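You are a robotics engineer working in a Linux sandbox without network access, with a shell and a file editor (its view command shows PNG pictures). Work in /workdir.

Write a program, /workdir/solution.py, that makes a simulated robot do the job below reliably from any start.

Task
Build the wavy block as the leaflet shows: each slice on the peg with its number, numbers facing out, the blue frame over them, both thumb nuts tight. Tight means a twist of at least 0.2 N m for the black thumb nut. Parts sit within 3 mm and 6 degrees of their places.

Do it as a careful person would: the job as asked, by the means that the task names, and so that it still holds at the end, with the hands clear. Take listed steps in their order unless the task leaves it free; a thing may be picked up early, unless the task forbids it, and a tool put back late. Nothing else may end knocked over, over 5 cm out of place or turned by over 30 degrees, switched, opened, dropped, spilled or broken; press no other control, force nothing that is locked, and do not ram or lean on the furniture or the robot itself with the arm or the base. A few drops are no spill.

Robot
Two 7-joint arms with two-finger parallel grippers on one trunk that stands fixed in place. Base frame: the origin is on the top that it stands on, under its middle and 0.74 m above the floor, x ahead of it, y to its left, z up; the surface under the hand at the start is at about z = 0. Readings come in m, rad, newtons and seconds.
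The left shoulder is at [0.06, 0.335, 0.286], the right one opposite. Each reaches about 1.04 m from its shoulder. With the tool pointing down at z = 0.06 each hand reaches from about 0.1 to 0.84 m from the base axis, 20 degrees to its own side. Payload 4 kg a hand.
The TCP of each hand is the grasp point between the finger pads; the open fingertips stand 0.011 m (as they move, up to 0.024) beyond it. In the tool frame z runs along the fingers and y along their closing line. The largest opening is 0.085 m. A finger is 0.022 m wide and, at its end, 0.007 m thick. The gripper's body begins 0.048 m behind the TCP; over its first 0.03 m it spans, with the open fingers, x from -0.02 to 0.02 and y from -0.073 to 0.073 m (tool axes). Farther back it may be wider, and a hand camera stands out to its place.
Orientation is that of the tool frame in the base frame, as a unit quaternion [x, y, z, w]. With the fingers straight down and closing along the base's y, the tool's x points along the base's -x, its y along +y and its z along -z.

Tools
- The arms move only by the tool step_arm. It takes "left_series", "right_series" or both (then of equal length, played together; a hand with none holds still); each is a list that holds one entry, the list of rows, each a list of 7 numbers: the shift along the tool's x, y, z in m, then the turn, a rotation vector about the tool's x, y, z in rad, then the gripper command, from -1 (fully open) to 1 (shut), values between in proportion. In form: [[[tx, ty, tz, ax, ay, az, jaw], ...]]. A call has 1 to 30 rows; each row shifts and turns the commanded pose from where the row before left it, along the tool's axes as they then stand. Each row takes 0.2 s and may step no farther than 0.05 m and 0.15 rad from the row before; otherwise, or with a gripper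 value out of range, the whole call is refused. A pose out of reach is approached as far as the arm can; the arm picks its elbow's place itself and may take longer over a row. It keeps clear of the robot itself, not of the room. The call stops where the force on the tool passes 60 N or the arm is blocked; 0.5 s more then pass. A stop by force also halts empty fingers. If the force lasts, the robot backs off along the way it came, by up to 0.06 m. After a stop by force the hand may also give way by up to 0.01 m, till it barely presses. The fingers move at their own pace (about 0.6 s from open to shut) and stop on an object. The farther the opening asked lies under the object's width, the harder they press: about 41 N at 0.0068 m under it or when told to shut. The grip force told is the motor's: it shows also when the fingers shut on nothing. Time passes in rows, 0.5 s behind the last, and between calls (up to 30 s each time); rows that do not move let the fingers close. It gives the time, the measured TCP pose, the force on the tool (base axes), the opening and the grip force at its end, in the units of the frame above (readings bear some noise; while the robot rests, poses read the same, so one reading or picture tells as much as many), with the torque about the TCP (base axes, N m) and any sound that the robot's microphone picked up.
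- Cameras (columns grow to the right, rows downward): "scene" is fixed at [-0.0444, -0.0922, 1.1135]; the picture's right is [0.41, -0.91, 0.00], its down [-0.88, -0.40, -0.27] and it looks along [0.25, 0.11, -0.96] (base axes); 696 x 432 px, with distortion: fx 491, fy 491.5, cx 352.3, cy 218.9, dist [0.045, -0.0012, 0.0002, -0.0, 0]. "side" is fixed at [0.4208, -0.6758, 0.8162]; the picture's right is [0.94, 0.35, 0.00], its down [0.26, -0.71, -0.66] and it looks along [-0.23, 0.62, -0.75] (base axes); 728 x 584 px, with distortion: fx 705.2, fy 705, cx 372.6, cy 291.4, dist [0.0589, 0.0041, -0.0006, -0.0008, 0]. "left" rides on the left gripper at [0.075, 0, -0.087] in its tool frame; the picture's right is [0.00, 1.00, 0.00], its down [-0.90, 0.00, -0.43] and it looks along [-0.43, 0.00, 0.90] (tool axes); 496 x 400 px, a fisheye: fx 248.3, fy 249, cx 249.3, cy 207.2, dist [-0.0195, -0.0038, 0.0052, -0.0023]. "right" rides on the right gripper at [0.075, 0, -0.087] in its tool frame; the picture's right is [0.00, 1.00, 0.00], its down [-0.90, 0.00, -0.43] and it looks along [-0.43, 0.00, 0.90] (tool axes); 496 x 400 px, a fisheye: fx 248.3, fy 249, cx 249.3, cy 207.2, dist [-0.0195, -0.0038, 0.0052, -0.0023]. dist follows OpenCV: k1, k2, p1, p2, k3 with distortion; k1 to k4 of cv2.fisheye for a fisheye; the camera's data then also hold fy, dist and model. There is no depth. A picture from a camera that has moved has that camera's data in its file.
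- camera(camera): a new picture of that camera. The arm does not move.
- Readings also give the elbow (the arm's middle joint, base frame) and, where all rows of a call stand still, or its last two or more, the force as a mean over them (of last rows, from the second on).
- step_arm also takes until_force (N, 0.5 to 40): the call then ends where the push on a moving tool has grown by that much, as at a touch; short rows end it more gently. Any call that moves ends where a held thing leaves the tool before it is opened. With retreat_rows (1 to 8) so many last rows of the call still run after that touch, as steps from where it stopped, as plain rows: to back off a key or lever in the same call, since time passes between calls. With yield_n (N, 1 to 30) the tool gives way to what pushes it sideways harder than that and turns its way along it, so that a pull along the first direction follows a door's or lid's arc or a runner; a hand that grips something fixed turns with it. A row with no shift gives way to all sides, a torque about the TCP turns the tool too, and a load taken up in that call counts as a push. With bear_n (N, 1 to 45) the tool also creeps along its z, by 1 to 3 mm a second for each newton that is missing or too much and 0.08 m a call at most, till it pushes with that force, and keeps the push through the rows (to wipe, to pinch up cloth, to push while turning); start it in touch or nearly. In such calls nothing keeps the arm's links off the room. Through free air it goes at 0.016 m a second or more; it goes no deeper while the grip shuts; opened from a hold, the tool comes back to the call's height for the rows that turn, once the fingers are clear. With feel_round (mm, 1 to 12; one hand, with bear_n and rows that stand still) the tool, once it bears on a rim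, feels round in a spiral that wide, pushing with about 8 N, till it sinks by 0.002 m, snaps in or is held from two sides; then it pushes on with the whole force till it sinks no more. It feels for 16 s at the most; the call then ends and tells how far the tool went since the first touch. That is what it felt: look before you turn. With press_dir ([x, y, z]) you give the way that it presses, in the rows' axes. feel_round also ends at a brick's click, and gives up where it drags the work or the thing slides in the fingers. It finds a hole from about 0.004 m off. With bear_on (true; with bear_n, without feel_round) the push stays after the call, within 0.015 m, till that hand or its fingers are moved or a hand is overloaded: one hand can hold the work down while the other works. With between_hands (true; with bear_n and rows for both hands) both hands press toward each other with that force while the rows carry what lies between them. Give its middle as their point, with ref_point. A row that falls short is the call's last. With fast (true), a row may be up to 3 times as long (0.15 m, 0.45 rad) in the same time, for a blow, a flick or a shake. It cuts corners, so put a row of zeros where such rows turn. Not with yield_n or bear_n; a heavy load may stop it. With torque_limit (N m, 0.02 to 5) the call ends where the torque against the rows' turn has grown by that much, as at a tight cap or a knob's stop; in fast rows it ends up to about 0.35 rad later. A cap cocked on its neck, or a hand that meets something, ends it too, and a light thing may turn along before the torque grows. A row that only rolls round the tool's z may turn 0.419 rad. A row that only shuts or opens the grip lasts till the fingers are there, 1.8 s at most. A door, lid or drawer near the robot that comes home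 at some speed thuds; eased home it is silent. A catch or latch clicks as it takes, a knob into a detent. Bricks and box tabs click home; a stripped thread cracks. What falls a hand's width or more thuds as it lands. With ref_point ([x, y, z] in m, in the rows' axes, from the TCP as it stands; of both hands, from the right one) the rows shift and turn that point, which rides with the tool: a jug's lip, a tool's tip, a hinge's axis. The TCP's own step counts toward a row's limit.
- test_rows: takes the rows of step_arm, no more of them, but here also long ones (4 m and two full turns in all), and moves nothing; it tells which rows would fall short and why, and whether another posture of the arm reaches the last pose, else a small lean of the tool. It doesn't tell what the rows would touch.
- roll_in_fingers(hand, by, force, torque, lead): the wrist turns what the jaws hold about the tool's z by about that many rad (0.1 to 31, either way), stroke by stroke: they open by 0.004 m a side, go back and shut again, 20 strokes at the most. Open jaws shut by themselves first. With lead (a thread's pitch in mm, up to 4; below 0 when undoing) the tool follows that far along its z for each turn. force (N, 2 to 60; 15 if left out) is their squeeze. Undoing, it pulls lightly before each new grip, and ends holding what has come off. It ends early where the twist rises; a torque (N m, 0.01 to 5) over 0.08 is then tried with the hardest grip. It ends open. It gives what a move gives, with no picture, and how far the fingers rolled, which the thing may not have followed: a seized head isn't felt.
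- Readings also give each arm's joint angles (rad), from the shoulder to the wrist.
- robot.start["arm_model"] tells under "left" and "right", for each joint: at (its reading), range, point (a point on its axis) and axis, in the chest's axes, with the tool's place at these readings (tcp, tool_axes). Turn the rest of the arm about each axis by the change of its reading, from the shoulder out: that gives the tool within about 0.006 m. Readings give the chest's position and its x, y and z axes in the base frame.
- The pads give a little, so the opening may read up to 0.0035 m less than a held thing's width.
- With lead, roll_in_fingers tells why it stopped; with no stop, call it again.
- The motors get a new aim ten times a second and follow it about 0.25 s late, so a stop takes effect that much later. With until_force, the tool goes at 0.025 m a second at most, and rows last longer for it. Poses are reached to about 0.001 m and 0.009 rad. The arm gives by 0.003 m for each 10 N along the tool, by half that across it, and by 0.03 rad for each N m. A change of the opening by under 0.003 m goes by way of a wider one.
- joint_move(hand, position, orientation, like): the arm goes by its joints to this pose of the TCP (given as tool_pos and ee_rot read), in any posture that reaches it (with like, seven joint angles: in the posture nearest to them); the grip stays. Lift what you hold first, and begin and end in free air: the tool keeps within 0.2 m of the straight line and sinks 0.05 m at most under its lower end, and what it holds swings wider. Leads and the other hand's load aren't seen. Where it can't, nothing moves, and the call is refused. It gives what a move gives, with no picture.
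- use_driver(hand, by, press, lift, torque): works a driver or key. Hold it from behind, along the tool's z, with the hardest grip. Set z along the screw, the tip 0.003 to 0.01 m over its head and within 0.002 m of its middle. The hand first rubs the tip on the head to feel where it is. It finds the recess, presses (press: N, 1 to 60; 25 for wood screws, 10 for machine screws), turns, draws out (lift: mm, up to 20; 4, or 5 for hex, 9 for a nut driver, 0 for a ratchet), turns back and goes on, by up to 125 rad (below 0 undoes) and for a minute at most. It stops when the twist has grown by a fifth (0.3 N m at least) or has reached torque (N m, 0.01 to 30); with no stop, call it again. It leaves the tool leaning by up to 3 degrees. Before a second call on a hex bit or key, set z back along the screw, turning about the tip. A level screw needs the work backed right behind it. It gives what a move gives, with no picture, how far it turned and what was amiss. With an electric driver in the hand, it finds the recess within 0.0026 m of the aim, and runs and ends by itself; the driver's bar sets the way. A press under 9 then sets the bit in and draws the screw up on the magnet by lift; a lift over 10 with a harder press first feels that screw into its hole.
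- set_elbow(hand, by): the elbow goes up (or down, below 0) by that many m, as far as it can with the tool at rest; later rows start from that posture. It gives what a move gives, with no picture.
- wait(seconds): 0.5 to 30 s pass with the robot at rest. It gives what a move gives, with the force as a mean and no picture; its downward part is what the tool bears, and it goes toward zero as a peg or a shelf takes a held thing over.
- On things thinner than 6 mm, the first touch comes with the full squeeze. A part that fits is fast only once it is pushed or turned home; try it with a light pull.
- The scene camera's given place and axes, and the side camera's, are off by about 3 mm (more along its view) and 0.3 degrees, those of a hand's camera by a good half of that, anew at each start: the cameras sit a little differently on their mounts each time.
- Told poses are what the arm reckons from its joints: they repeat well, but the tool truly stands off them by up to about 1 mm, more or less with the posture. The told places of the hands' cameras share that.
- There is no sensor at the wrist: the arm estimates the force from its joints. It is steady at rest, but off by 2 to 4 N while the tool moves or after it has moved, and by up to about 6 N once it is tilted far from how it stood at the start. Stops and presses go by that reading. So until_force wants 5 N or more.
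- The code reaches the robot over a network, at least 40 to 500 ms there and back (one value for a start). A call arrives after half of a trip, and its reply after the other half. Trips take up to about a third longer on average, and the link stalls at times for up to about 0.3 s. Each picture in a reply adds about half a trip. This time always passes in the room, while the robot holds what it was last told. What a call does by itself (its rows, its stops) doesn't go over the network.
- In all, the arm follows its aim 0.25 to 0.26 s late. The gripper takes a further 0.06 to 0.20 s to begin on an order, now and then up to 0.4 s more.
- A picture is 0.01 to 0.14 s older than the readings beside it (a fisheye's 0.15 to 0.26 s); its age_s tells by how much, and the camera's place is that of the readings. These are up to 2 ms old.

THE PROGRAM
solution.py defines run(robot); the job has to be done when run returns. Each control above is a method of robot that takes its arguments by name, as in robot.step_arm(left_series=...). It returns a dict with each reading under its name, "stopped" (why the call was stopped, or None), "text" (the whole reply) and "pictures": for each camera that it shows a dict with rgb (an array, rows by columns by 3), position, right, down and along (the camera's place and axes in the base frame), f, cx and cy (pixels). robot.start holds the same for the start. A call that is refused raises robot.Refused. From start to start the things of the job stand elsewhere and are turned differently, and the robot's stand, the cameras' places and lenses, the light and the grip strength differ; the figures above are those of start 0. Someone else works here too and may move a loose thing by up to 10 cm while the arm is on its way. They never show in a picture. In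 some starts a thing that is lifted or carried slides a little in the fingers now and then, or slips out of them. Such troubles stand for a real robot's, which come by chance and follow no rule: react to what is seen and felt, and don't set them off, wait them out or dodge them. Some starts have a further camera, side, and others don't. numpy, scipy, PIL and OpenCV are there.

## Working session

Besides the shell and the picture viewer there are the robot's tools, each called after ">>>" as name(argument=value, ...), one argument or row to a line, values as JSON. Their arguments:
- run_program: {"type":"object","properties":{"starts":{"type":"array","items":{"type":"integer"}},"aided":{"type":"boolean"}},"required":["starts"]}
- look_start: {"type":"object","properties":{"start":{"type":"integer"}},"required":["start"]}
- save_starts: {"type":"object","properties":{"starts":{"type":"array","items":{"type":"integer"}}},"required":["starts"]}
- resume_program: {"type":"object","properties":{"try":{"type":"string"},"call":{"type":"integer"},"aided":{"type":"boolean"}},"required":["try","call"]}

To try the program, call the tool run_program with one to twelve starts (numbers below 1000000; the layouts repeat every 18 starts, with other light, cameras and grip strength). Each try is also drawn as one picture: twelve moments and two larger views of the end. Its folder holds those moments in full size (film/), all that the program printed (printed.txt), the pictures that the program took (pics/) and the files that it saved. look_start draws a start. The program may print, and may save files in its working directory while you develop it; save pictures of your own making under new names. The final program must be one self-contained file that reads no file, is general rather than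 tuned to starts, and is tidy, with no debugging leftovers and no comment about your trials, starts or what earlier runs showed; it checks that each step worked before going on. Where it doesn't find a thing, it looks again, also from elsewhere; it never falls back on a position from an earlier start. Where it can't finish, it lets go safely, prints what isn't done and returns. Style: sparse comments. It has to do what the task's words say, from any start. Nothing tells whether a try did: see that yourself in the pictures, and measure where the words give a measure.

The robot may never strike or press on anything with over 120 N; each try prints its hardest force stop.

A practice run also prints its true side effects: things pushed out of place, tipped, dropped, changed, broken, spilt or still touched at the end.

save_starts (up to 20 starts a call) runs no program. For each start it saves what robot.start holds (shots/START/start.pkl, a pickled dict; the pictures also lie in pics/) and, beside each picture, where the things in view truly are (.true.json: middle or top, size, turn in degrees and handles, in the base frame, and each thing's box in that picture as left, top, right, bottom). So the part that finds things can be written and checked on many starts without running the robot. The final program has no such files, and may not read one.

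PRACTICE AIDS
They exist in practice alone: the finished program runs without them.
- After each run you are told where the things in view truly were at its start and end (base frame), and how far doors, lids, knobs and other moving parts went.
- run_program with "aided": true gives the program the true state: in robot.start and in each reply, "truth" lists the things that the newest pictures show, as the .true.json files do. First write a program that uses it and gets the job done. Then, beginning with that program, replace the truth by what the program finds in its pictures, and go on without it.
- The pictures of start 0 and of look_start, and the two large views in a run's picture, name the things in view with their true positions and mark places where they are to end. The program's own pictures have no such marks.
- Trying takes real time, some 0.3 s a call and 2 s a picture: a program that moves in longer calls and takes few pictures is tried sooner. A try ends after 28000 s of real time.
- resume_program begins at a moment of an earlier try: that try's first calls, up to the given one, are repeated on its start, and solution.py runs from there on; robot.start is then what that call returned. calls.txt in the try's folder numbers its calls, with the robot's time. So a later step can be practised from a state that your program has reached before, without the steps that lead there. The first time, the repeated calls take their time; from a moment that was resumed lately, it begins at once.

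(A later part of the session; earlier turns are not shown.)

```bash
cd /workdir; ls; cat build.sh; wc -l src/*.py; cat src/a_core.py
```

```text
ba1.pkl
ba1.py
ba2.pkl
ba2.py
build.sh
dev.py
drops.py
e1.py
e2.py
ed.py
exp1.py
exp2.py
exp3.py
exp3m.py
exp4.py
exp_lib.py
ident.pkl
lib0.py
mont.py
o1.txt
o2.txt
old
pics
runs
shots
solution.py
src
src_bak1
src_bak2
src_bak3
st1.py
start0
t1.py
t10.py
t11.py
t12.py
t13.py
t13.txt
t14.py
t15.py
t16.py
t17.py
t18.py
t19.py
t2.py
t20.py
t21.py
t22.py
t23.py
t24.py
t25.py
t26.py
t27.py
t28.py
t29.py
t3.py
t30.py
t31.py
t4.py
t5.py
t6.py
t7.py
t8.py
t9.py
v
#!/bin/bash
# build.sh [final] | build.sh dev | build.sh exp file
cd /workdir
python3 - "$@" <<'PY'
import sys,glob
a=sys.argv[1:]
fs=sorted(glob.glob('src/[a-y]_*.py'))
if a[0] in('dev','exp'): fs+=['src/z_debug.py']
if a[0]=='exp': fs+=a[1:]
open('solution.py','w').write('\n\n'.join(open(f).read().rstrip('\n')+'\n' for f in fs))
PY
python3 -c "exec(open('solution.py').read())" && wc -l solution.py
   152 src/a_core.py
   133 src/b_arm.py
   166 src/c_shapes.py
   205 src/d_fit.py
   116 src/e_find.py
   216 src/f_scene.py
   112 src/f_tumbled.py
   283 src/g_rig.py
   176 src/h_plan.py
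   423 src/i_job.py
    87 src/z_debug.py
  2069 total
import collections
import functools
import itertools
import re

import cv2
import numpy as np
from scipy import ndimage
from scipy.optimize import linear_sum_assignment
from scipy.spatial.transform import Rotation

HANDS = ("left", "right")
X, Y, Z = np.eye(3)
MM = 1e-3


def other_hand(hand):
    return HANDS[hand == "left"]


# ---------------------------------------------------------------- rigid motions

def turn(vector):
    return Rotation.from_rotvec(vector).as_matrix()


def pose(position=(0, 0, 0), axes=None):
    T = np.eye(4)
    T[:3, 3] = position
    if axes is not None:
        T[:3, :3] = axes
    return T


def twist(six):
    return pose(six[:3], turn(six[3:]))


def untwist(T):
    return np.r_[T[:3, 3], Rotation.from_matrix(T[:3, :3]).as_rotvec()]


def inv(T):
    return pose(-T[:3, :3].T @ T[:3, 3], T[:3, :3].T)


def apply(T, points):
    return np.asarray(points, float) @ T[:3, :3].T + T[:3, 3]


def flat(x, y, yaw, z=0.0):
    return pose((x, y, z), turn(Z * yaw))


def yaw_of(T):
    return float(np.arctan2(T[1, 0], T[0, 0]))


def raised(T, height):
    return pose(Z * height) @ T


def gap(A, B):
    six = untwist(inv(A) @ B)
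    return np.linalg.norm(six[:3]), np.linalg.norm(six[3:])


def level(T):
    return abs(T[2, 2]) > 0.95


def upright(T):
    return T[2, 2] > 0.995


def within(points, bounds):
    return ((points[..., :2] > bounds[0]) & (points[..., :2] < bounds[1])).all(-1)


def wrap(angle):
    return (angle + np.pi) % (2 * np.pi) - np.pi


def unit(v):
    return v / (np.linalg.norm(v, axis=-1, keepdims=True) + 1e-12)


def tool_down(position, yaw):
    """The tool pointing down, with its x (the camera's side) toward yaw."""
    return pose(position, turn(Z * yaw) @ np.diag([1.0, -1.0, -1.0]))


HALF_TURN = flat(0, 0, np.pi)


# ---------------------------------------------------------------- cameras

class View:
    def __init__(self, picture):
        self.rgb = np.ascontiguousarray(picture["rgb"], np.uint8)
        self.height, self.width = self.rgb.shape[:2]
        axes = np.c_[picture["right"], picture["down"], picture["along"]]
        self.told = pose(picture["position"], Rotation.from_matrix(axes).as_matrix())
        self.T = self.told
        self.focal = np.array([picture["f"], picture.get("fy", picture["f"])], float)
        self.centre = np.array([picture["cx"], picture["cy"]], float)
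        self.dist = np.r_[np.ravel(picture.get("dist", [])), np.zeros(5)][:5]
        self.fisheye = picture.get("model") == "fisheye"

    @property
    def eye(self):
        return self.T[:3, 3]

    def bend(self, angle):
        k, a2 = self.dist, angle * angle
        return angle * (1 + a2 * (k[0] + a2 * (k[1] + a2 * (k[2] + a2 * k[3]))))

    def lens(self, c):
        if self.fisheye:
            r = np.hypot(c[..., 0], c[..., 1]) + 1e-12
            angle = np.minimum(np.arctan2(r, c[..., 2]), 1.45)
            xy = c[..., :2] * (self.bend(angle) / r)[..., None]
        else:
            k1, k2, p1, p2, k3 = self.dist
            x, y = np.moveaxis(np.clip(c[..., :2] / np.maximum(c[..., 2:], 1e-3), -2, 2), -1, 0)
            r2 = x * x + y * y
            scale = 1 + r2 * (k1 + r2 * (k2 + r2 * k3))
            xy = np.stack([x * scale + 2 * p1 * x * y + p2 * (r2 + 2 * x * x),
                           y * scale + p1 * (r2 + 2 * y * y) + 2 * p2 * x * y], -1)
        return xy * self.focal + self.centre

    def project(self, points):
        return self.lens((np.asarray(points, float) - self.eye) @ self.T[:3, :3])

    def rays(self, pixels):
        pixels = np.asarray(pixels, float)
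        xy = (pixels - self.centre) / self.focal
        if self.fisheye:
            r = np.linalg.norm(xy, axis=-1, keepdims=True) + 1e-12
            angle = r.copy()
            for _ in range(6):
                angle = np.minimum(angle + r - self.bend(angle), 1.45)
            c = np.concatenate([xy / r * np.sin(angle), np.cos(angle)], -1)
        else:
            c = np.concatenate([xy, np.ones_like(xy[..., :1])], -1)
            for _ in range(8):
                c[..., :2] += (pixels - self.lens(c)) / self.focal
        return unit(c) @ self.T[:3, :3].T

    def on_level(self, pixels, height):
        d = self.rays(pixels)
        return self.eye + d * ((height - self.eye[2]) / np.minimum(d[..., 2:], -1e-3))
```

```bash
cd /workdir; cat src/b_arm.py src/c_shapes.py
```

```text
# ---------------------------------------------------------------- arms

CAMERA_IN_TOOL = pose((0.075, 0, -0.0876), Rotation.from_matrix(
    np.c_[[0, 1, 0], [-0.903, 0, -0.4296], [-0.4296, 0, 0.903]]).as_matrix())
WIDEST = 0.085


def finger_reach(opening):
    """How far the fingertips stand beyond the TCP."""
    return np.sqrt(0.0571 ** 2 - (opening / 2 - 0.0049) ** 2) - 0.032


def hand_balls(opening):
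    """The hand as rows of x, y, z, radius in the tool frame."""
    tip, half = finger_reach(opening), opening / 2
    balls = [(0, 0, -0.068, 0.021), (0, 0, -0.112, 0.044), (0, 0, -0.165, 0.042), (0, 0, -0.215, 0.04),
             (0, 0, -0.262, 0.042), (0.081, 0, -0.099, 0.025), (0.055, 0, -0.16, 0.024)]
    for s in (-1, 1):
        for x in (-0.0075, 0, 0.0075):
            balls += [(x, s * (half + 0.0037), tip - 0.004, 0.004), (x, s * (half + 0.0045), tip - 0.011, 0.0045)]
        for x in (-0.005, 0.005):
            balls += [(x, s * (half + 0.007), tip - 0.021, 0.007), (x, s * (half + 0.009), tip - 0.032, 0.009)]
        balls += [(0, s * (half + 0.014), tip - 0.047, 0.016), (0, s * (0.6 * half + 0.029), -0.066, 0.02),
                  (0, s * 0.025, -0.069, 0.021), (0, s * 0.045, -0.092, 0.024), (0.052, s * 0.03, -0.16, 0.022),
                  (0, s * 0.015, -0.31, 0.047)]
    return np.array(balls)


def spin(axis, angles):
    K = np.cross(np.eye(3), axis)
    angles = np.asarray(angles)[..., None, None]
    return np.eye(3) + np.sin(angles) * K + (1 - np.cos(angles)) * (K @ K)


class Arm:
    def __init__(self, model, chest):
        points, axes = np.array(model["point"], float), unit(np.array(model["axis"], float))
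        tool = pose(model["tcp"], np.array(model["tool_axes"]).T)
        for i, angle in enumerate(model["at"]):
            back = pose(points[i]) @ pose(axes=turn(-axes[i] * angle)) @ pose(-points[i])
            points[i + 1:], axes[i + 1:] = apply(back, points[i + 1:]), axes[i + 1:] @ back[:3, :3].T
            tool = back @ tool
        self.points, self.axes = points + chest, np.round(axes)
        self.signs = self.axes.sum(1)
        self.tool = pose(tool[:3, 3] + chest, np.round(tool[:3, :3]))
        self.range = np.array(model["range"], float)
        self.shoulder = self.points[1]
        self.upper = self.points[3, 2] - self.points[1, 2]
        self.fore = self.points[5, 2] - self.points[3, 2]
        self.wrist = self.tool[2, 3] - self.points[5, 2]

    def forward(self, q):
        """Tool poses and the places of the joints for rows of joint angles."""
        q = np.atleast_2d(q)
        R, t = np.tile(np.eye(3), (len(q), 1, 1)), np.zeros((len(q), 3))
        joints = []
        for i, point in enumerate(self.points):
            joints.append(R @ point + t)
            R = R @ spin(self.axes[i], q[:, i])
            t = joints[-1] - R @ point
        T = np.tile(np.eye(4), (len(q), 1, 1))
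        T[:, :3, :3], T[:, :3, 3] = R @ self.tool[:3, :3], R @ self.tool[:3, 3] + t
        return T, np.stack(joints, 1)

    def inverse(self, T, swivel=0.0, flip=False):
        """Elbow-up joint angles for rows of tool poses, and how far each is inside the arm's limits."""
        T = np.reshape(T, (-1, 4, 4))
        wrist = T[:, :3, 3] - T[:, :3, 2] * self.wrist
        aim, q = wrist - self.shoulder, np.zeros((len(T), 7))
        q[:, 2] = swivel * self.signs[2]
        for _ in range(4):
            bend = ((aim ** 2).sum(1) - self.upper ** 2 - self.fore ** 2) / (2 * self.upper * self.fore)
            q[:, 3] = np.arccos(np.clip(bend, -1, 1))
            out = self.fore * np.sin(q[:, 3])
            vx, vy, vz = out * np.cos(q[:, 2]), out * np.sin(q[:, 2]), self.upper + self.fore * np.cos(q[:, 3])
            slope = np.arccos(np.clip(aim[:, 2] / np.hypot(vx, vz), -1, 1))
            q[:, 1] = slope - np.arctan2(vx, vz)
            q[:, 0] = wrap(np.arctan2(aim[:, 1], aim[:, 0]) - np.arctan2(vy, np.hypot(vx, vz) * np.sin(slope)))
            reached, joints = self.forward(q * self.signs)
            miss = wrist - joints[:, 5]
            aim = aim + miss
        W = self.tool[:3, :3] @ reached[:, :3, :3].transpose(0, 2, 1) @ T[:, :3, :3] @ self.tool[:3, :3].T
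        side = np.where(flip, -1.0, 1.0)
        q[:, 5] = side * np.arccos(np.clip(W[:, 2, 2], -1, 1))
        q[:, 4] = np.arctan2(side * W[:, 1, 2], side * W[:, 0, 2])
        q[:, 6] = np.arctan2(side * W[:, 2, 1], -side * W[:, 2, 0])
        q = q * self.signs
        return q, np.where(np.linalg.norm(miss, axis=1) < 0.001, self.slack(q), -1.0)

    def slack(self, q):
        room = np.minimum(q - self.range[:, 0], self.range[:, 1] - q)
        return np.minimum(room.min(-1), q[..., 3] - 0.3)

    def balls(self, q, opening, load=None):
        """Centres and radii of balls that cover the forearm, the hand and its load; the upper arm's come first."""
        T, joints = self.forward(q)
        part = np.linspace(0, 1, 8)[:, None]
        upper = joints[:, 1:2] * (1 - part) + joints[:, 3:4] * part
        fore = joints[:, 3:4] * (1 - part[1:]) + joints[:, 5:6] * part[1:]
        hand = hand_balls(opening) if load is None else np.r_[hand_balls(opening), load]
        centres = hand[:, :3] @ T[:, :3, :3].transpose(0, 2, 1) + T[:, None, :3, 3]
        return np.concatenate([upper, fore, centres], 1), np.r_[np.full(8, 0.058), np.full(7, 0.05), hand[:, 3]]


UPPER_BALLS, ARM_BALLS = 8, 15


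# ---------------------------------------------------------------- distances

def box_distance(points, T, boxes):
    local = (points - T[:3, 3]) @ T[:3, :3]
    out = np.abs(local[..., None, :] - boxes.mean(1)) - (boxes[:, 1] - boxes[:, 0]) / 2
    return (np.linalg.norm(np.maximum(out, 0), axis=-1) + np.minimum(out.max(-1), 0)).min(-1)


def rod_distance(points, a, b, radius):
    way = np.subtract(b, a)
    part = np.clip((points - a) @ way / (way @ way), 0, 1)
    return np.linalg.norm(points - a - part[..., None] * way, axis=-1) - radius


def ball_distance(points, centres, radii):
    squares = (points ** 2).sum(-1)[..., None] - 2 * points @ np.swapaxes(centres, -1, -2)
    return (np.sqrt(np.maximum(squares + (centres ** 2).sum(-1)[..., None, :], 0)) - radii).min(-1)


MAST_FOOT = np.array([[(-0.115, -0.03, 0.06), (0.078, 0.03, 0.108)]])
ROBOT_RODS = [((0, 0, -0.01), (0, 0, 0.03), 0.05), ((0, 0, 0.1), (-0.15, 0, 1.0), 0.022),
              ((0.06, 0.33, 0), (0.06, 0.33, 0.286), 0.05), ((0.06, -0.33, 0), (0.06, -0.33, 0.286), 0.05)]


def stand_distance(points):
    return np.min([box_distance(points, np.eye(4), MAST_FOOT)] + [rod_distance(points, *rod) for rod in ROBOT_RODS], axis=0)
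# ---------------------------------------------------------------- the parts, in mm in their own frames

PITCH, STUD, STUD_TOP, PEG_TOP, FOOT, PLATE_TOP = 18.6, 114.1, 30.0, 8.4, 8.0, 11.5
FRAME_HEIGHT, NUT_HEIGHT, NUT_RADIUS, NUT_HOLE, NUT_BOSS, BOSS_RADIUS = 13.6, 15.0, 12.8, 3.3, 5.0, 7.0
# Height of each slice's top at its left edge, middle and right edge: on the numbered end, then on the far end.
SLICE_TOPS = {1: ((50.2, 45.5, 41.7), (47.0, 43.1, 40.9)), 2: ((41.5, 40.4, 41.9), (41.0, 41.7, 44.8)),
              3: ((42.2, 46.6, 52.0), (45.0, 50.3, 57.0)), 4: ((52.5, 58.0, 62.0), (57.8, 64.2, 68.3)),
              5: ((62.2, 63.6, 62.5), (68.4, 69.7, 68.1)), 6: ((62.3, 59.2, 55.1), (67.9, 63.6, 58.1)),
              7: ((54.8, 51.2, 49.4), (57.6, 52.6, 48.9)), 8: ((49.3, 50.0, 53.3), (48.6, 47.6, 49.7))}


class Shape:
    """Points along a part's edges, with the faces that meet there, and the boxes that make up its bulk."""

    def __init__(self, colour, margin, anchor):
        """The search for it steps by the margin and starts from the anchor, a point that shows its colour."""
        self.colour, self.margin, self.anchor = colour, margin * MM, np.array(anchor) * MM
        self.rows, self.boxes = [], []

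    def curve(self, points, face_a, face_b, weight=1.0, polarity=0, outer=True):
        points = np.asarray(points, float)
        count = len(points) - 1
        faces = [np.broadcast_to(unit(np.asarray(f, float)), (count, 3)) for f in (face_a, face_b)]
        self.rows.append(np.c_[(points[1:] + points[:-1]) / 2 * MM, unit(np.diff(points, axis=0)), *faces,
                               np.tile([weight, polarity, outer], (count, 1))])

    def line(self, a, b, face_a, face_b, count, **how):
        self.curve(np.linspace(a, b, count + 3)[1:-1], face_a, face_b, **how)

    def ring(self, centre, radius, face, outward=1, count=20, **how):
        angle = np.linspace(0, 2 * np.pi, count + 1)
        spokes = np.c_[np.cos(angle), np.sin(angle), 0 * angle]
        side = unit(spokes[1:] + spokes[:-1])
        self.curve(centre + radius / np.cos(np.pi / count) * spokes, face if face is not None else side,
                   outward * side, **how)

    def outline(self, low, high, z, face, counts, outward=1, sides=range(4), **how):
        corners = [(low[0], low[1], z), (high[0], low[1], z), (high[0], high[1], z), (low[0], high[1], z)]
        for i in sides:
            side = outward * (-Y, X, Y, -X)[i]
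            self.line(corners[i], corners[(i + 1) % 4], side if face is None else face, side, counts[i % 2], **how)

    def solid(self, low, high):
        self.boxes.append((np.array(low) * MM, np.array(high) * MM))

    def done(self, hull=None):
        rows = np.concatenate(self.rows)
        self.points, self.along, self.face_a, self.face_b = (rows[:, i:i + 3] for i in (0, 3, 6, 9))
        self.weight, self.polarity, outer = rows[:, 12], rows[:, 13], np.flatnonzero(rows[:, 14])
        self.outer = outer[np.unique(np.linspace(0, len(outer) - 1, 56).astype(int))]
        self.boxes = np.array(self.boxes)
        self.hull = self.boxes if hull is None else np.array(hull) * MM
        self.low, self.high = self.hull[:, 0].min(0), self.hull[:, 1].max(0)
        self.middle, self.radius = (self.low + self.high) / 2, np.linalg.norm(self.high - self.low) / 2
        balls = []
        for low, high in self.hull:
            cell = (high - low) / np.ceil((high - low) / 0.0185)
            centres = itertools.product(*(np.arange(a + c / 2, b, c) for a, b, c in zip(low, high, cell)))
            balls += [(*centre, 0.42 * np.linalg.norm(cell)) for centre in centres]
        self.balls = np.array(balls)
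        return self


def plate_shape():
    """Origin in the middle of the top, x toward peg 8, the labels on the side of -y."""
    s = Shape("dark", 11, (0, -20, 0))
    s.outline((-155.1, -60.1), (155.1, 60.1), 0, Z, (40, 16), weight=0.5)
    s.outline((-155.1, -60.1), (155.1, 60.1), -10.6, None, (30, 12), weight=0.25)
    s.solid((-155, -60, -PLATE_TOP), (155, 60, 0))
    for x in (np.arange(8) - 3.5) * PITCH:
        for sides, weight in (((0, 2), 1.0), ((1, 3), 0.5)):
            s.outline((x - 7.45, -56.55), (x + 7.45, -41.5), 0.8, Z, (4, 3), sides=sides, weight=weight,
                      polarity=1, outer=False)
        s.outline((x - 3.5, 1.4), (x + 3.5, 14.6), PEG_TOP, Z, (2, 4), weight=0.4, outer=False)
        s.solid((x - 3.5, 1.4, 0), (x + 3.5, 14.6, PEG_TOP))
    for x in (-STUD, STUD):
        s.ring((x, 0, 7.75), 8.9, Z, outer=False)
        s.solid((x - 3, -3, 0), (x + 3, 3, STUD_TOP))
        s.solid((x - 6.3, -6.3, 0), (x + 6.3, 6.3, 7.7))
    return s.done()


def labels_shape():
    s = Shape("pale", 4, (0, -49, 0))
    s.outline((-73, -57), (73, -41), 0.8, Z, (8, 2))
    s.solid((-73, -57, 0), (73, -41, 1))
    return s.done()


def frame_shape():
    s = Shape("blue", 4, (0, 32, 7))
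    for z, face, weight in ((FRAME_HEIGHT, Z, 1.0), (0.3, -Z, 0.5)):
        s.outline((-85.1, -37.8), (85.1, 37.8), z, face, (30, 0), sides=(0, 2), weight=weight)
        s.outline((-75.6, -27.2), (75.6, 27.2), z, face, (26, 10), outward=-1, weight=weight)
        for k in (-1, 1):
            s.line((k * 130, -16, z), (k * 130, 16, z), face, k * X, 8, weight=weight)
            s.ring((k * STUD, 0, z), 3.6, face, outward=-1, count=12, weight=float(z > 1), outer=False)
            for j in (-1, 1):
                s.line((k * 85.1, j * 16, z), (k * 85.1, j * 37.8, z), face, k * X, 5, weight=weight)
                s.line((k * 85.1, j * 16, z), (k * 130, j * 16, z), face, j * Y, 8, weight=weight)
    for k in (-1, 1):
        for a, b in (((-85.1, k * 27.2), (85.1, k * 37.8)), ((k * 75.6, -37.8), (k * 85.1, 37.8)),
                     ((k * 84, -16), (k * 130, 16))):
            s.solid((*np.minimum(a, b), 0.3), (*np.maximum(a, b), FRAME_HEIGHT))
    return s.done()


def nut_shape():
    s = Shape("dull", 3, (0, 0, 10))
    s.ring((0, 0, NUT_HEIGHT), NUT_RADIUS - 0.2, Z, count=36)
    s.ring((0, 0, NUT_HEIGHT), NUT_HOLE, Z, outward=-1, count=12, outer=False)
    s.ring((0, 0, NUT_BOSS), NUT_RADIUS - 0.2, -Z, count=36, weight=0.5)
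    s.ring((0, 0, 0), BOSS_RADIUS, -Z, outer=False)
    s.ring((0, 0, 0), NUT_HOLE - 0.3, -Z, outward=-1, count=12, outer=False)
    s.solid((-5, -5, 0), (5, 5, NUT_BOSS))
    for a, b in ((11.4, 4.7), (8.7, 8.7), (4.7, 11.4)):
        s.solid((-a, -b, NUT_BOSS), (a, b, NUT_HEIGHT))
    return s.done([((-12.5, -12.5, 0), (12.5, 12.5, NUT_HEIGHT))])


def slice_shape(number):
    """Origin in the middle of the bottom, x toward the next slice, the number on the side of -y."""
    s = Shape("pale", 4, (0, 0, 25))
    x = np.linspace(-9, 9, 8)
    curves = [np.polyfit([-9, 0, 9], heights, 2) for heights in SLICE_TOPS[number]]
    tops = {-1: np.polyval(curves[0], x), 1: np.polyval(curves[1], x)}
    rise = (tops[1] - tops[-1]) / 52
    for j in (-1, 1):
        slope = np.diff(tops[j]) / np.diff(x)
        s.curve(np.c_[x, np.full(8, j * 26), tops[j]], np.c_[-slope, -rise[1:], np.ones(7)], j * Y)
        for k, end in ((-1, 0), (1, -1)):
            s.line((k * 9, j * 26, FOOT), (k * 9, j * 26, tops[j][end]), k * X, j * Y, 12)
            s.line((k * 9, j * 34.1, 0), (k * 9, j * 34.1, FOOT), k * X, j * Y, 2)
            for z, face in ((FOOT - 0.3, Z), (0, -Z)):
                s.line((k * 9, j * 26, z), (k * 9, j * 34.1, z), face, k * X, 2)
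        for z, face in ((FOOT - 0.3, Z), (0, -Z)):
            s.line((-9, j * 34.1, z), (9, j * 34.1, z), face, j * Y, 5)
    for k, end in ((-1, 0), (1, -1)):
        slope = np.diff(tops[-1] + tops[1])[end] / np.diff(x)[end] / 2
        s.line((k * 9, -26, tops[-1][end]), (k * 9, 26, tops[1][end]), (-slope, -rise[end], 1), k * X, 14)
        s.line((k * 9, -26, 0), (k * 9, 26, 0), -Z, k * X, 16)
    feet = (-9, -34.1, 0), (9, 34.1, FOOT - 0.3)
    s.solid(*feet)
    for a, b in ((0, 2), (2, 5), (5, 7)):
        s.solid((x[a], -26, 0), (x[b], 26, min(tops[-1][a:b + 1].min(), tops[1][a:b + 1].min())))

    def top(x, y):
        return np.c_[x, y, np.polyval(curves[0], x) * (26 - y) / 52 + np.polyval(curves[1], x) * (26 + y) / 52] * MM

    x = np.linspace(-6.5, 6.5, 9)
    s.red_line = top(x, 15.1 * np.sin(2 * np.pi * (x + (number - 4.5) * PITCH) / 56.1 + 0.6))
    s.roof = top(*np.array(list(itertools.product((-5, 0, 5), np.linspace(-22, 22, 9)))).T)
    return s.done([feet, ((-9, -26, 0), (9, 26, np.max(SLICE_TOPS[number])))])


def leaflet_shape():
    """Origin in the middle of the board's lower edge, y up along its face."""
    s = Shape("pale", 12, (0, 20, 0))
    s.outline((-210, 0), (210, 297), 0, Z, (24, 20), sides=(0, 1, 3))
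    s.solid((-210, 0, -4), (210, 297, 0))
    return s.done()


PLATE, LABELS, FRAME, NUT, LEAFLET = plate_shape(), labels_shape(), frame_shape(), nut_shape(), leaflet_shape()
SLICES = {number: slice_shape(number) for number in SLICE_TOPS}
LEAFLET_LEAN = pose((0, 0, 0.002), turn(X * 1.09))
```

```bash
cd /workdir; cat src/d_fit.py src/e_find.py
```

```text
# ---------------------------------------------------------------- fitting a part's edges to pictures

GAMMA = 2.2


def behind_boxes(eye, points, boxes, grow, beyond=False):
    """Whether the sight line from the eye to each point, or on beyond it, passes through one of the boxes."""
    way = (points - eye)[:, None, None]
    hits = (np.stack([boxes[:, 0] - grow, boxes[:, 1] + grow], 1) - eye) / np.where(np.abs(way) < 1e-9, 1e-9, way)
    enter, leave = hits.min(2).max(-1), hits.max(2).min(-1)
    return ((enter < leave) & (leave > 0) & ((enter < 1) | beyond)).any(1)


def behind_balls(eye, points, balls):
    way = points - eye
    length = np.linalg.norm(way, axis=1, keepdims=True)
    to_ball = balls[:, :3] - eye
    ahead = (way / length) @ to_ball.T
    along = np.clip(ahead, 0, length)
    return ((to_ball ** 2).sum(1) - 2 * along * ahead + along ** 2 < balls[:, 3] ** 2).any(1)


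def ramp(value, low, high):
    return np.clip((value - low) / (high - low), 0, 1)


def colour_maps(rgb):
    """How much each pixel looks like each kind of thing, judged against the green table."""
    red, green, blue = np.moveaxis(np.log(cv2.GaussianBlur(rgb.astype(np.float32), (0, 0), 0.7) + 8), 2, 0)
    tones = np.stack([green - (red + blue) / 2, blue - red, (red + green + blue) / 3])
    table = (tones[0] > 0.12) & (tones[2] > 3.7)
    usual = np.median(tones[:, table], axis=1) if table.sum() > 2000 else np.array([0.19, 0.05, 4.6])
    greenness, blueness, light = tones - usual.astype(np.float32)[:, None, None]
    maps = {"blue": ramp(blueness, 0.2, 0.35), "red": red - green}
    greenness += 0.5 * np.minimum(blueness, 0) + 0.12 * np.clip(light, 0, 0.25)
    maps["table"] = ramp(greenness, -0.095, -0.055) * (1 - maps["blue"]) * (blueness > -0.3)
    maps["other"] = other = (1 - maps["table"]) * (1 - maps["blue"])
    maps["pale"], maps["dark"] = other * ramp(light, -0.95, -0.7), other * ramp(-light, 0.1, 0.35)
    maps["dull"], maps["wood"] = other * ramp(-light, -0.1, 0.1), other * ramp(light - 4 * blueness, 0, 0.25)
    return maps


def box_rim(boxes):
    """Points along the twelve edges of each box."""
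    steps = np.array([p for p in itertools.product(np.linspace(0, 1, 5), repeat=3) if np.isin(p, (0, 1)).sum() > 1])
    return boxes[:, :1] + steps * (boxes[:, 1:] - boxes[:, :1])


class Picture(View):
    def __init__(self, picture, balls, hand=None):
        super().__init__(picture)
        self.hand, self.tool = hand, self.told @ inv(CAMERA_IN_TOOL)
        self.balls = balls[np.linalg.norm(balls[:, :3] - self.eye, axis=1) > balls[:, 3] + 0.002]
        self.light = cv2.GaussianBlur((self.rgb.astype(np.float32) / 255) ** GAMMA, (0, 0), 0.6)
        self.colours = colour_maps(self.rgb)

    def pixel_size(self, point):
        return np.linalg.norm(point - self.eye) / self.focal[0]

    def cover(self, area, rims):
        for rim in rims:
            if (unit(rim - self.eye) @ self.T[:3, 2]).max() > 0.5:
                cv2.fillConvexPoly(area, cv2.convexHull(np.round(self.project(rim)).astype(np.int32)), 0)
        return area

    def past_robot(self):
        area = np.zeros((self.height, self.width), np.uint8)
        area[3:-3, 3:-3] = 1
        if self.fisheye:
            area &= cv2.circle(0 * area, tuple(self.centre.astype(int).tolist()), int(self.focal[0] * 0.97), 1, -1)
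        way = self.balls[:, :3] - self.eye
        far, radius = np.linalg.norm(way, axis=1), self.balls[:, 3]
        across = unit(np.cross(way, (0.1, 0.7, 0.7)))
        angle = np.linspace(0, 2 * np.pi, 12, endpoint=False)[:, None, None]
        spokes = np.cos(angle) * across + np.sin(angle) * np.cross(unit(way), across)
        rims = self.balls[:, :3] + spokes * (radius * far / np.sqrt(far ** 2 - radius ** 2))[:, None]
        return self.cover(area, rims.swapaxes(0, 1))

    def open_area(self, others=()):
        """1 where neither the robot nor one of the other things stands in the picture."""
        area = self.past_robot.copy()
        for shape, T in others:
            grow = 0.001 + self.pixel_size(T[:3, 3]) * (1.5 if self.hand else 3)
            self.cover(area, apply(T, box_rim(shape.hull + [[-grow], [grow]])))
        return area

    def sample(self, image, points):
        uv = np.clip(np.round(self.project(points)), 0, [self.width - 1, self.height - 1]).astype(int)
        return image[uv[..., 1], uv[..., 0]]

    def shows(self, points, others=()):
        uv = self.project(points)
        ahead = unit(points - self.eye) @ self.T[:3, 2]
        seen = (uv > 4).all(1) & (uv < [self.width - 5, self.height - 5]).all(1) & (ahead > 0.56)
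        seen &= ~behind_balls(self.eye, points, self.balls)
        for shape, T in others:
            back = inv(T)
            seen &= ~behind_boxes(apply(back, self.eye), apply(back, points), shape.hull, 0.001)
        return seen

    def edges(self, shape, T, reach, others=()):
        """Looks across each visible edge point of the shape for the nearest strong step in the picture."""
        eye = apply(inv(T), self.eye)
        sight = unit(eye - shape.points)
        a, b = (sight * shape.face_a).sum(1), (sight * shape.face_b).sum(1)
        seen = (np.maximum(a, b) > 0.08) & ~behind_boxes(eye, shape.points, shape.boxes, -0.0004)
        seen &= self.shows(apply(T, shape.points), others)
        index = np.flatnonzero(seen & (shape.weight > 0))
        points = shape.points[index]
        if not len(index):
            return Edges(self, index, points, *np.zeros((2, 0, 2)), *np.zeros((3, 0)))
        uv = self.project(apply(T, points))
        along = unit(self.project(apply(T, points + 1e-4 * shape.along[index])) - uv)
        normal = np.c_[along[:, 1], -along[:, 0]]
        steps = np.arange(-reach - 1.5, reach + 1.6, 0.5)
        profile = 0
        for side in (-1.0, 0.0, 1.0):
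            at = (uv[:, None] + steps[:, None] * normal[:, None] + side * along[:, None]).astype(np.float32)
            profile = profile + cv2.remap(self.light, at[..., 0], at[..., 1], cv2.INTER_CUBIC,
                                          borderMode=cv2.BORDER_REPLICATE) / 3
        slope, steps = (profile[:, 3:] - profile[:, :-3]) / 1.5, (steps[3:] + steps[:-3]) / 2
        level = (profile[:, 3:] + profile[:, :-3]) / 2 + 0.1 ** GAMMA
        grey = slope.mean(2)
        tint = slope - level * (grey / level.mean(2))[..., None]
        strength = np.sqrt(grey ** 2 + 4 * (tint ** 2).sum(2))
        strength[grey * shape.polarity[index, None] < 0] = 0
        gain = 180 / GAMMA * np.maximum(level.mean(2), 1e-3) ** (0.5 / GAMMA - 1)
        middle = strength[:, 1:-1]
        peaks = (middle >= strength[:, :-2]) & (middle > strength[:, 2:])
        liking = peaks * np.sqrt(np.minimum(middle * gain[:, 1:-1], 40)) * np.exp(-0.5 * (steps[1:-1] / (0.7 * reach)) ** 2)
        best, row = liking.argmax(1), np.arange(len(index))
        before, at, after = (strength[row, best + i] for i in range(3))
        offset = steps[best + 1] + 0.25 * (before - after) / np.minimum(before - 2 * at + after, -1e-9)
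        found = np.clip((at * gain[row, best + 1] - 2.0) / 6, 0, 1) * (liking[row, best] > 0)
        offset = np.where(found > 0, offset, 0)
        return Edges(self, index, points, normal, uv + offset[:, None] * normal, found, shape.weight[index], offset)


class Edges:
    def __init__(self, picture, index, points, normal, pixels, found, weight, offset):
        self.picture, self.index, self.points, self.normal, self.pixels = picture, index, points, normal, pixels
        self.found, self.weight, self.offset = found, weight, offset

    def miss(self, T):
        return ((self.picture.project(apply(T, self.points)) - self.pixels) * self.normal).sum(1)


def descend(residuals, weights, tolerance, start, spread, rounds=2):
    """Robust Gauss-Newton steps; each unknown is drawn toward zero with the given spread."""
    x = start
    for _ in range(rounds):
        r = residuals(x)
        J = np.array([(residuals(x + step) - r) / 1e-5 for step in 1e-5 * np.eye(len(x))])
        w = weights / (1 + (r / tolerance) ** 2) ** 2
        x = x - np.linalg.solve((J * w) @ J.T + np.diag(spread ** -2.0), (J * w) @ r + x / spread ** 2)
    return x


def support(edges, T):
    """The share of the visible edge points that lie on an edge of the picture, and how many there are."""
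    weight = sum(e.weight.sum() for e in edges)
    hits = sum((e.weight * e.found * np.exp(-(e.miss(T) / 0.9) ** 2)).sum() for e in edges)
    return hits / (weight + 3), weight


ON_TABLE = np.array([0.02, 0.02, 0.0006, 0.006, 0.006, 0.3])
ANYHOW = np.array([0.01, 0.01, 0.01, 0.2, 0.2, 0.2])


def fit(shape, T, pictures, spread, reaches=(5, 3, 2, 1.5), others=(), axes=None):
    """The pose near T at which the shape's edges lie best on the pictures, with its support."""
    anchor = pose(apply(T, shape.middle), axes)
    local, x = inv(anchor) @ T, np.zeros(6)
    for reach in reaches:
        edges = [p.edges(shape, T, reach, others) for p in pictures]

        def residuals(y):
            moved = anchor @ twist(y) @ local
            return np.concatenate([e.miss(moved) for e in edges])

        x = descend(residuals, np.concatenate([e.found * e.weight for e in edges]), 0.4 * reach, x, spread)
        T = anchor @ twist(x) @ local
    return T, *support(edges, T)


def fit_mount(T, pictures, others):
    """The plate's pose and the hand camera's true seat on its mount, from pictures taken at several turns."""
    x, start = np.zeros(12), T
    spread = np.array([0.01, 0.01, 0.0002, 0.001, 0.001, 0.05, 0.002, 0.002, 0.002, 0.002, 0.002, 0.002])

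    def place(y):
        for p in pictures:
            p.T = p.told @ twist(y[6:])
        return start @ twist(y[:6])

    for reach in (7, 5, 3, 2, 1.5, 1.5):
        edges = [p.edges(PLATE, place(x), reach, others) for p in pictures]

        def residuals(y):
            moved = place(y)
            return np.concatenate([e.miss(moved) for e in edges])

        x = descend(residuals, np.concatenate([e.found * e.weight for e in edges]), 0.4 * reach, x, spread)
    return place(x), twist(x[6:]), support(edges, place(x))[0]
# ---------------------------------------------------------------- finding a part in a picture

class Search:
    """Compares the outline that a shape would have with the area of its colour in one picture."""

    def __init__(self, picture, colour, others):
        self.picture, self.others = picture, others
        self.area = picture.open_area(others)
        self.layers = np.dstack([picture.colours[colour] * self.area, self.area])

    def scores(self, shape, T, margin, alike=True):
        """For rows of poses: how well the colour fills the outline and ends there, and the share of it in view."""
        points, a, b = (rows[shape.outer] for rows in (shape.points, shape.face_a, shape.face_b))
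        step = margin * (a + b) * np.resize([0.5, 1.3, 0.9], len(points))[:, None]
        R, place = T[:, :3, :3], T[:, None, :3, 3]
        eyes = (self.picture.eye - place) @ R
        if alike:
            eyes = eyes.mean(0, keepdims=True)
        rim = (((eyes - points) * a).sum(-1) > 0) != (((eyes - points) * b).sum(-1) > 0)
        if alike:
            rim &= ~behind_boxes(eyes[0, 0], points + 0.2 * step, shape.boxes, 0.0, beyond=True)
        inner, outer = (self.picture.sample(self.layers, (points + k * step) @ R.swapaxes(1, 2) + place) for k in (-1, 1))
        both = rim * inner[..., 1] * outer[..., 1]
        filled = inner[..., 0].sum(1) / (0.8 * inner[..., 1].sum(1) + 0.2 * len(points))
        ends = (both * (inner[..., 0] - outer[..., 0])).sum(1) / (0.7 * both.sum(1) + 0.3 * rim.sum(1) + 1e-6)
        return (filled + ends) / 2, inner[..., 1].mean(1)

    def seeds(self, level, spacing, radius, bounds):
        rows, columns = np.nonzero(self.layers[::2, ::2, 0] > 0.5)
        points = self.picture.on_level(2 * np.c_[columns, rows], level)[:, :2]
        points = np.unique(np.round(points[within(points, bounds)] / spacing), axis=0)
        points = np.c_[points * spacing, np.full(len(points), level)]
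        around = self.picture.sample(self.layers, points[:, None] + radius * spin(Z, np.arange(12) * np.pi / 6) @ X)
        return points[(around[..., 1] - around[..., 0]).sum(1) > 2.5]

    def guesses(self, shape, rest, yaws, bounds):
        """Rough poses, with their scores, of the shape resting in the given way."""
        anchor = apply(rest, shape.anchor)
        seeds = self.seeds(anchor[2], 1.5 * shape.margin, shape.radius + 0.01, bounds)
        turns = np.array([flat(0, 0, yaw) @ pose(-anchor) @ rest for yaw in yaws])
        T = np.tile(turns, (len(seeds), 1, 1))
        T[:, :3, 3] += np.repeat(seeds, len(turns), axis=0)
        parts = [self.scores(shape, T[i:i + 2000], shape.margin, False)[0] for i in range(0, len(T), 2000)]
        return T, np.concatenate([*parts, []])

    def score(self, shape, T):
        margin = np.clip(1.5 * self.picture.pixel_size(T[:3, 3]), 0.0015, shape.margin)
        return [value[0] for value in self.scores(shape, T[None], margin)]

    def bare(self, shape, T):
        """The share of bare table where the shape would stand."""
        points = apply(T, shape.balls[:, :3])
        seen = self.picture.sample(self.area, points)
        return (self.picture.sample(self.picture.colours["table"], points) * seen).sum() / (seen.sum() + 1)

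    def stands_free(self, shape, T, ground):
        """The share of the ground's colour in a band round the shape's outline."""
        outside = self.picture.cover(np.ones_like(self.area), apply(T, box_rim(shape.hull)))
        away = cv2.distanceTransform(outside, cv2.DIST_L2, 3)
        band = (away > 1.5) & (away < 2.5 + 0.008 / self.picture.pixel_size(T[:3, 3]))
        seen = band & (self.area > 0)
        return ground[seen].sum() / (0.8 * seen.sum() + 0.2 * band.sum() + 1e-6)


def polish(shape, T, searches, play):
    """Shifts and turns the shape, each way in proportion to the play, until its outline fits the pictures best."""
    finest = np.clip(1.5 * min(s.picture.pixel_size(T[:3, 3]) for s in searches), 0.0015, shape.margin)
    middle, centre, random = apply(T, shape.middle), np.zeros(6), np.random.default_rng(0)
    spread = 1.3 * shape.margin * np.repeat([1, 1.3 / shape.radius], 3) * play

    def moved(moves):
        tries = np.tile(np.eye(4), (len(moves), 1, 1))
        tries[:, :3, :3] = turn(moves[:, 3:])
        tries[:, :3, 3] = middle + moves[:, :3] - tries[:, :3, :3] @ middle
        return tries @ T

    for width in np.linspace(shape.margin, finest, 3 + np.count_nonzero(play)):
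        moves = centre + spread * random.normal(size=(100, 6))
        tries = moved(moves)
        best = moves[np.argsort(sum(s.scores(shape, tries, width)[0] for s in searches))[-10:]]
        centre, spread = best.mean(0), 0.35 * spread + 0.8 * best.std(0)
    return moved(centre[None])[0]


def patch(picture, image, T, half, step):
    """The picture as it lies on the square of the given size round the origin of T's xy plane."""
    line = np.arange(-half, half + step / 2, step)
    uv = picture.project(apply(T, line[:, None, None] * X + line[:, None] * Y)).astype(np.float32)
    return line, cv2.remap(image, uv[..., 0], uv[..., 1], cv2.INTER_LINEAR, borderMode=cv2.BORDER_REPLICATE)


def find_hole(picture, T, reach):
    """Where the nut's hole lies in the plane of its top, as a shift from T, and how clearly it shows."""
    shade = np.log(picture.rgb.astype(np.float32).mean(2) + 5)
    line, image = patch(picture, shade, T @ pose(Z * NUT_HEIGHT * MM), max(reach) + 0.006, 0.0002)
    radius = 0.2 * np.hypot(*np.mgrid[-30:31, -30:31])
    hole, top = radius < NUT_HOLE - 0.2, (radius > NUT_HOLE + 0.4) & (radius < 6)
    contrast = cv2.filter2D(image, -1, (top / top.sum() - hole / hole.sum()).astype(np.float32))
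    contrast[(np.abs(line)[:, None] > reach[0]) | (np.abs(line) > reach[1])] = -1
    i, j = np.unravel_index(contrast.argmax(), contrast.shape)
    return np.array([line[i], line[j], 0]), contrast[i, j]


def boss_shows(picture, T):
    """Whether the face of the nut that is turned up has the bright ring that belongs underneath."""
    line, image = patch(picture, np.log(picture.rgb.astype(np.float32).mean(2) + 5),
                        pose(apply(T, NUT.middle) + Z * NUT.middle[2]), 0.012, 0.0004)
    radius = np.hypot(line[:, None], line) / MM
    ring, disc = np.abs(radius - 5.3) < 1.2, np.abs(radius - 10) < 1.2
    return np.median(image[ring]) - np.median(image[disc]) > 0.25


def red_line_match(picture, shape, T):
    uv = picture.project(apply(T, np.r_[shape.red_line, shape.roof])).astype(np.float32)
    red = cv2.remap(picture.colours["red"], uv[None, :, 0], uv[None, :, 1], cv2.INTER_LINEAR)[0]
    return ramp(red[:len(shape.red_line)].mean() - np.median(red[len(shape.red_line):]), 0, 0.3)
```

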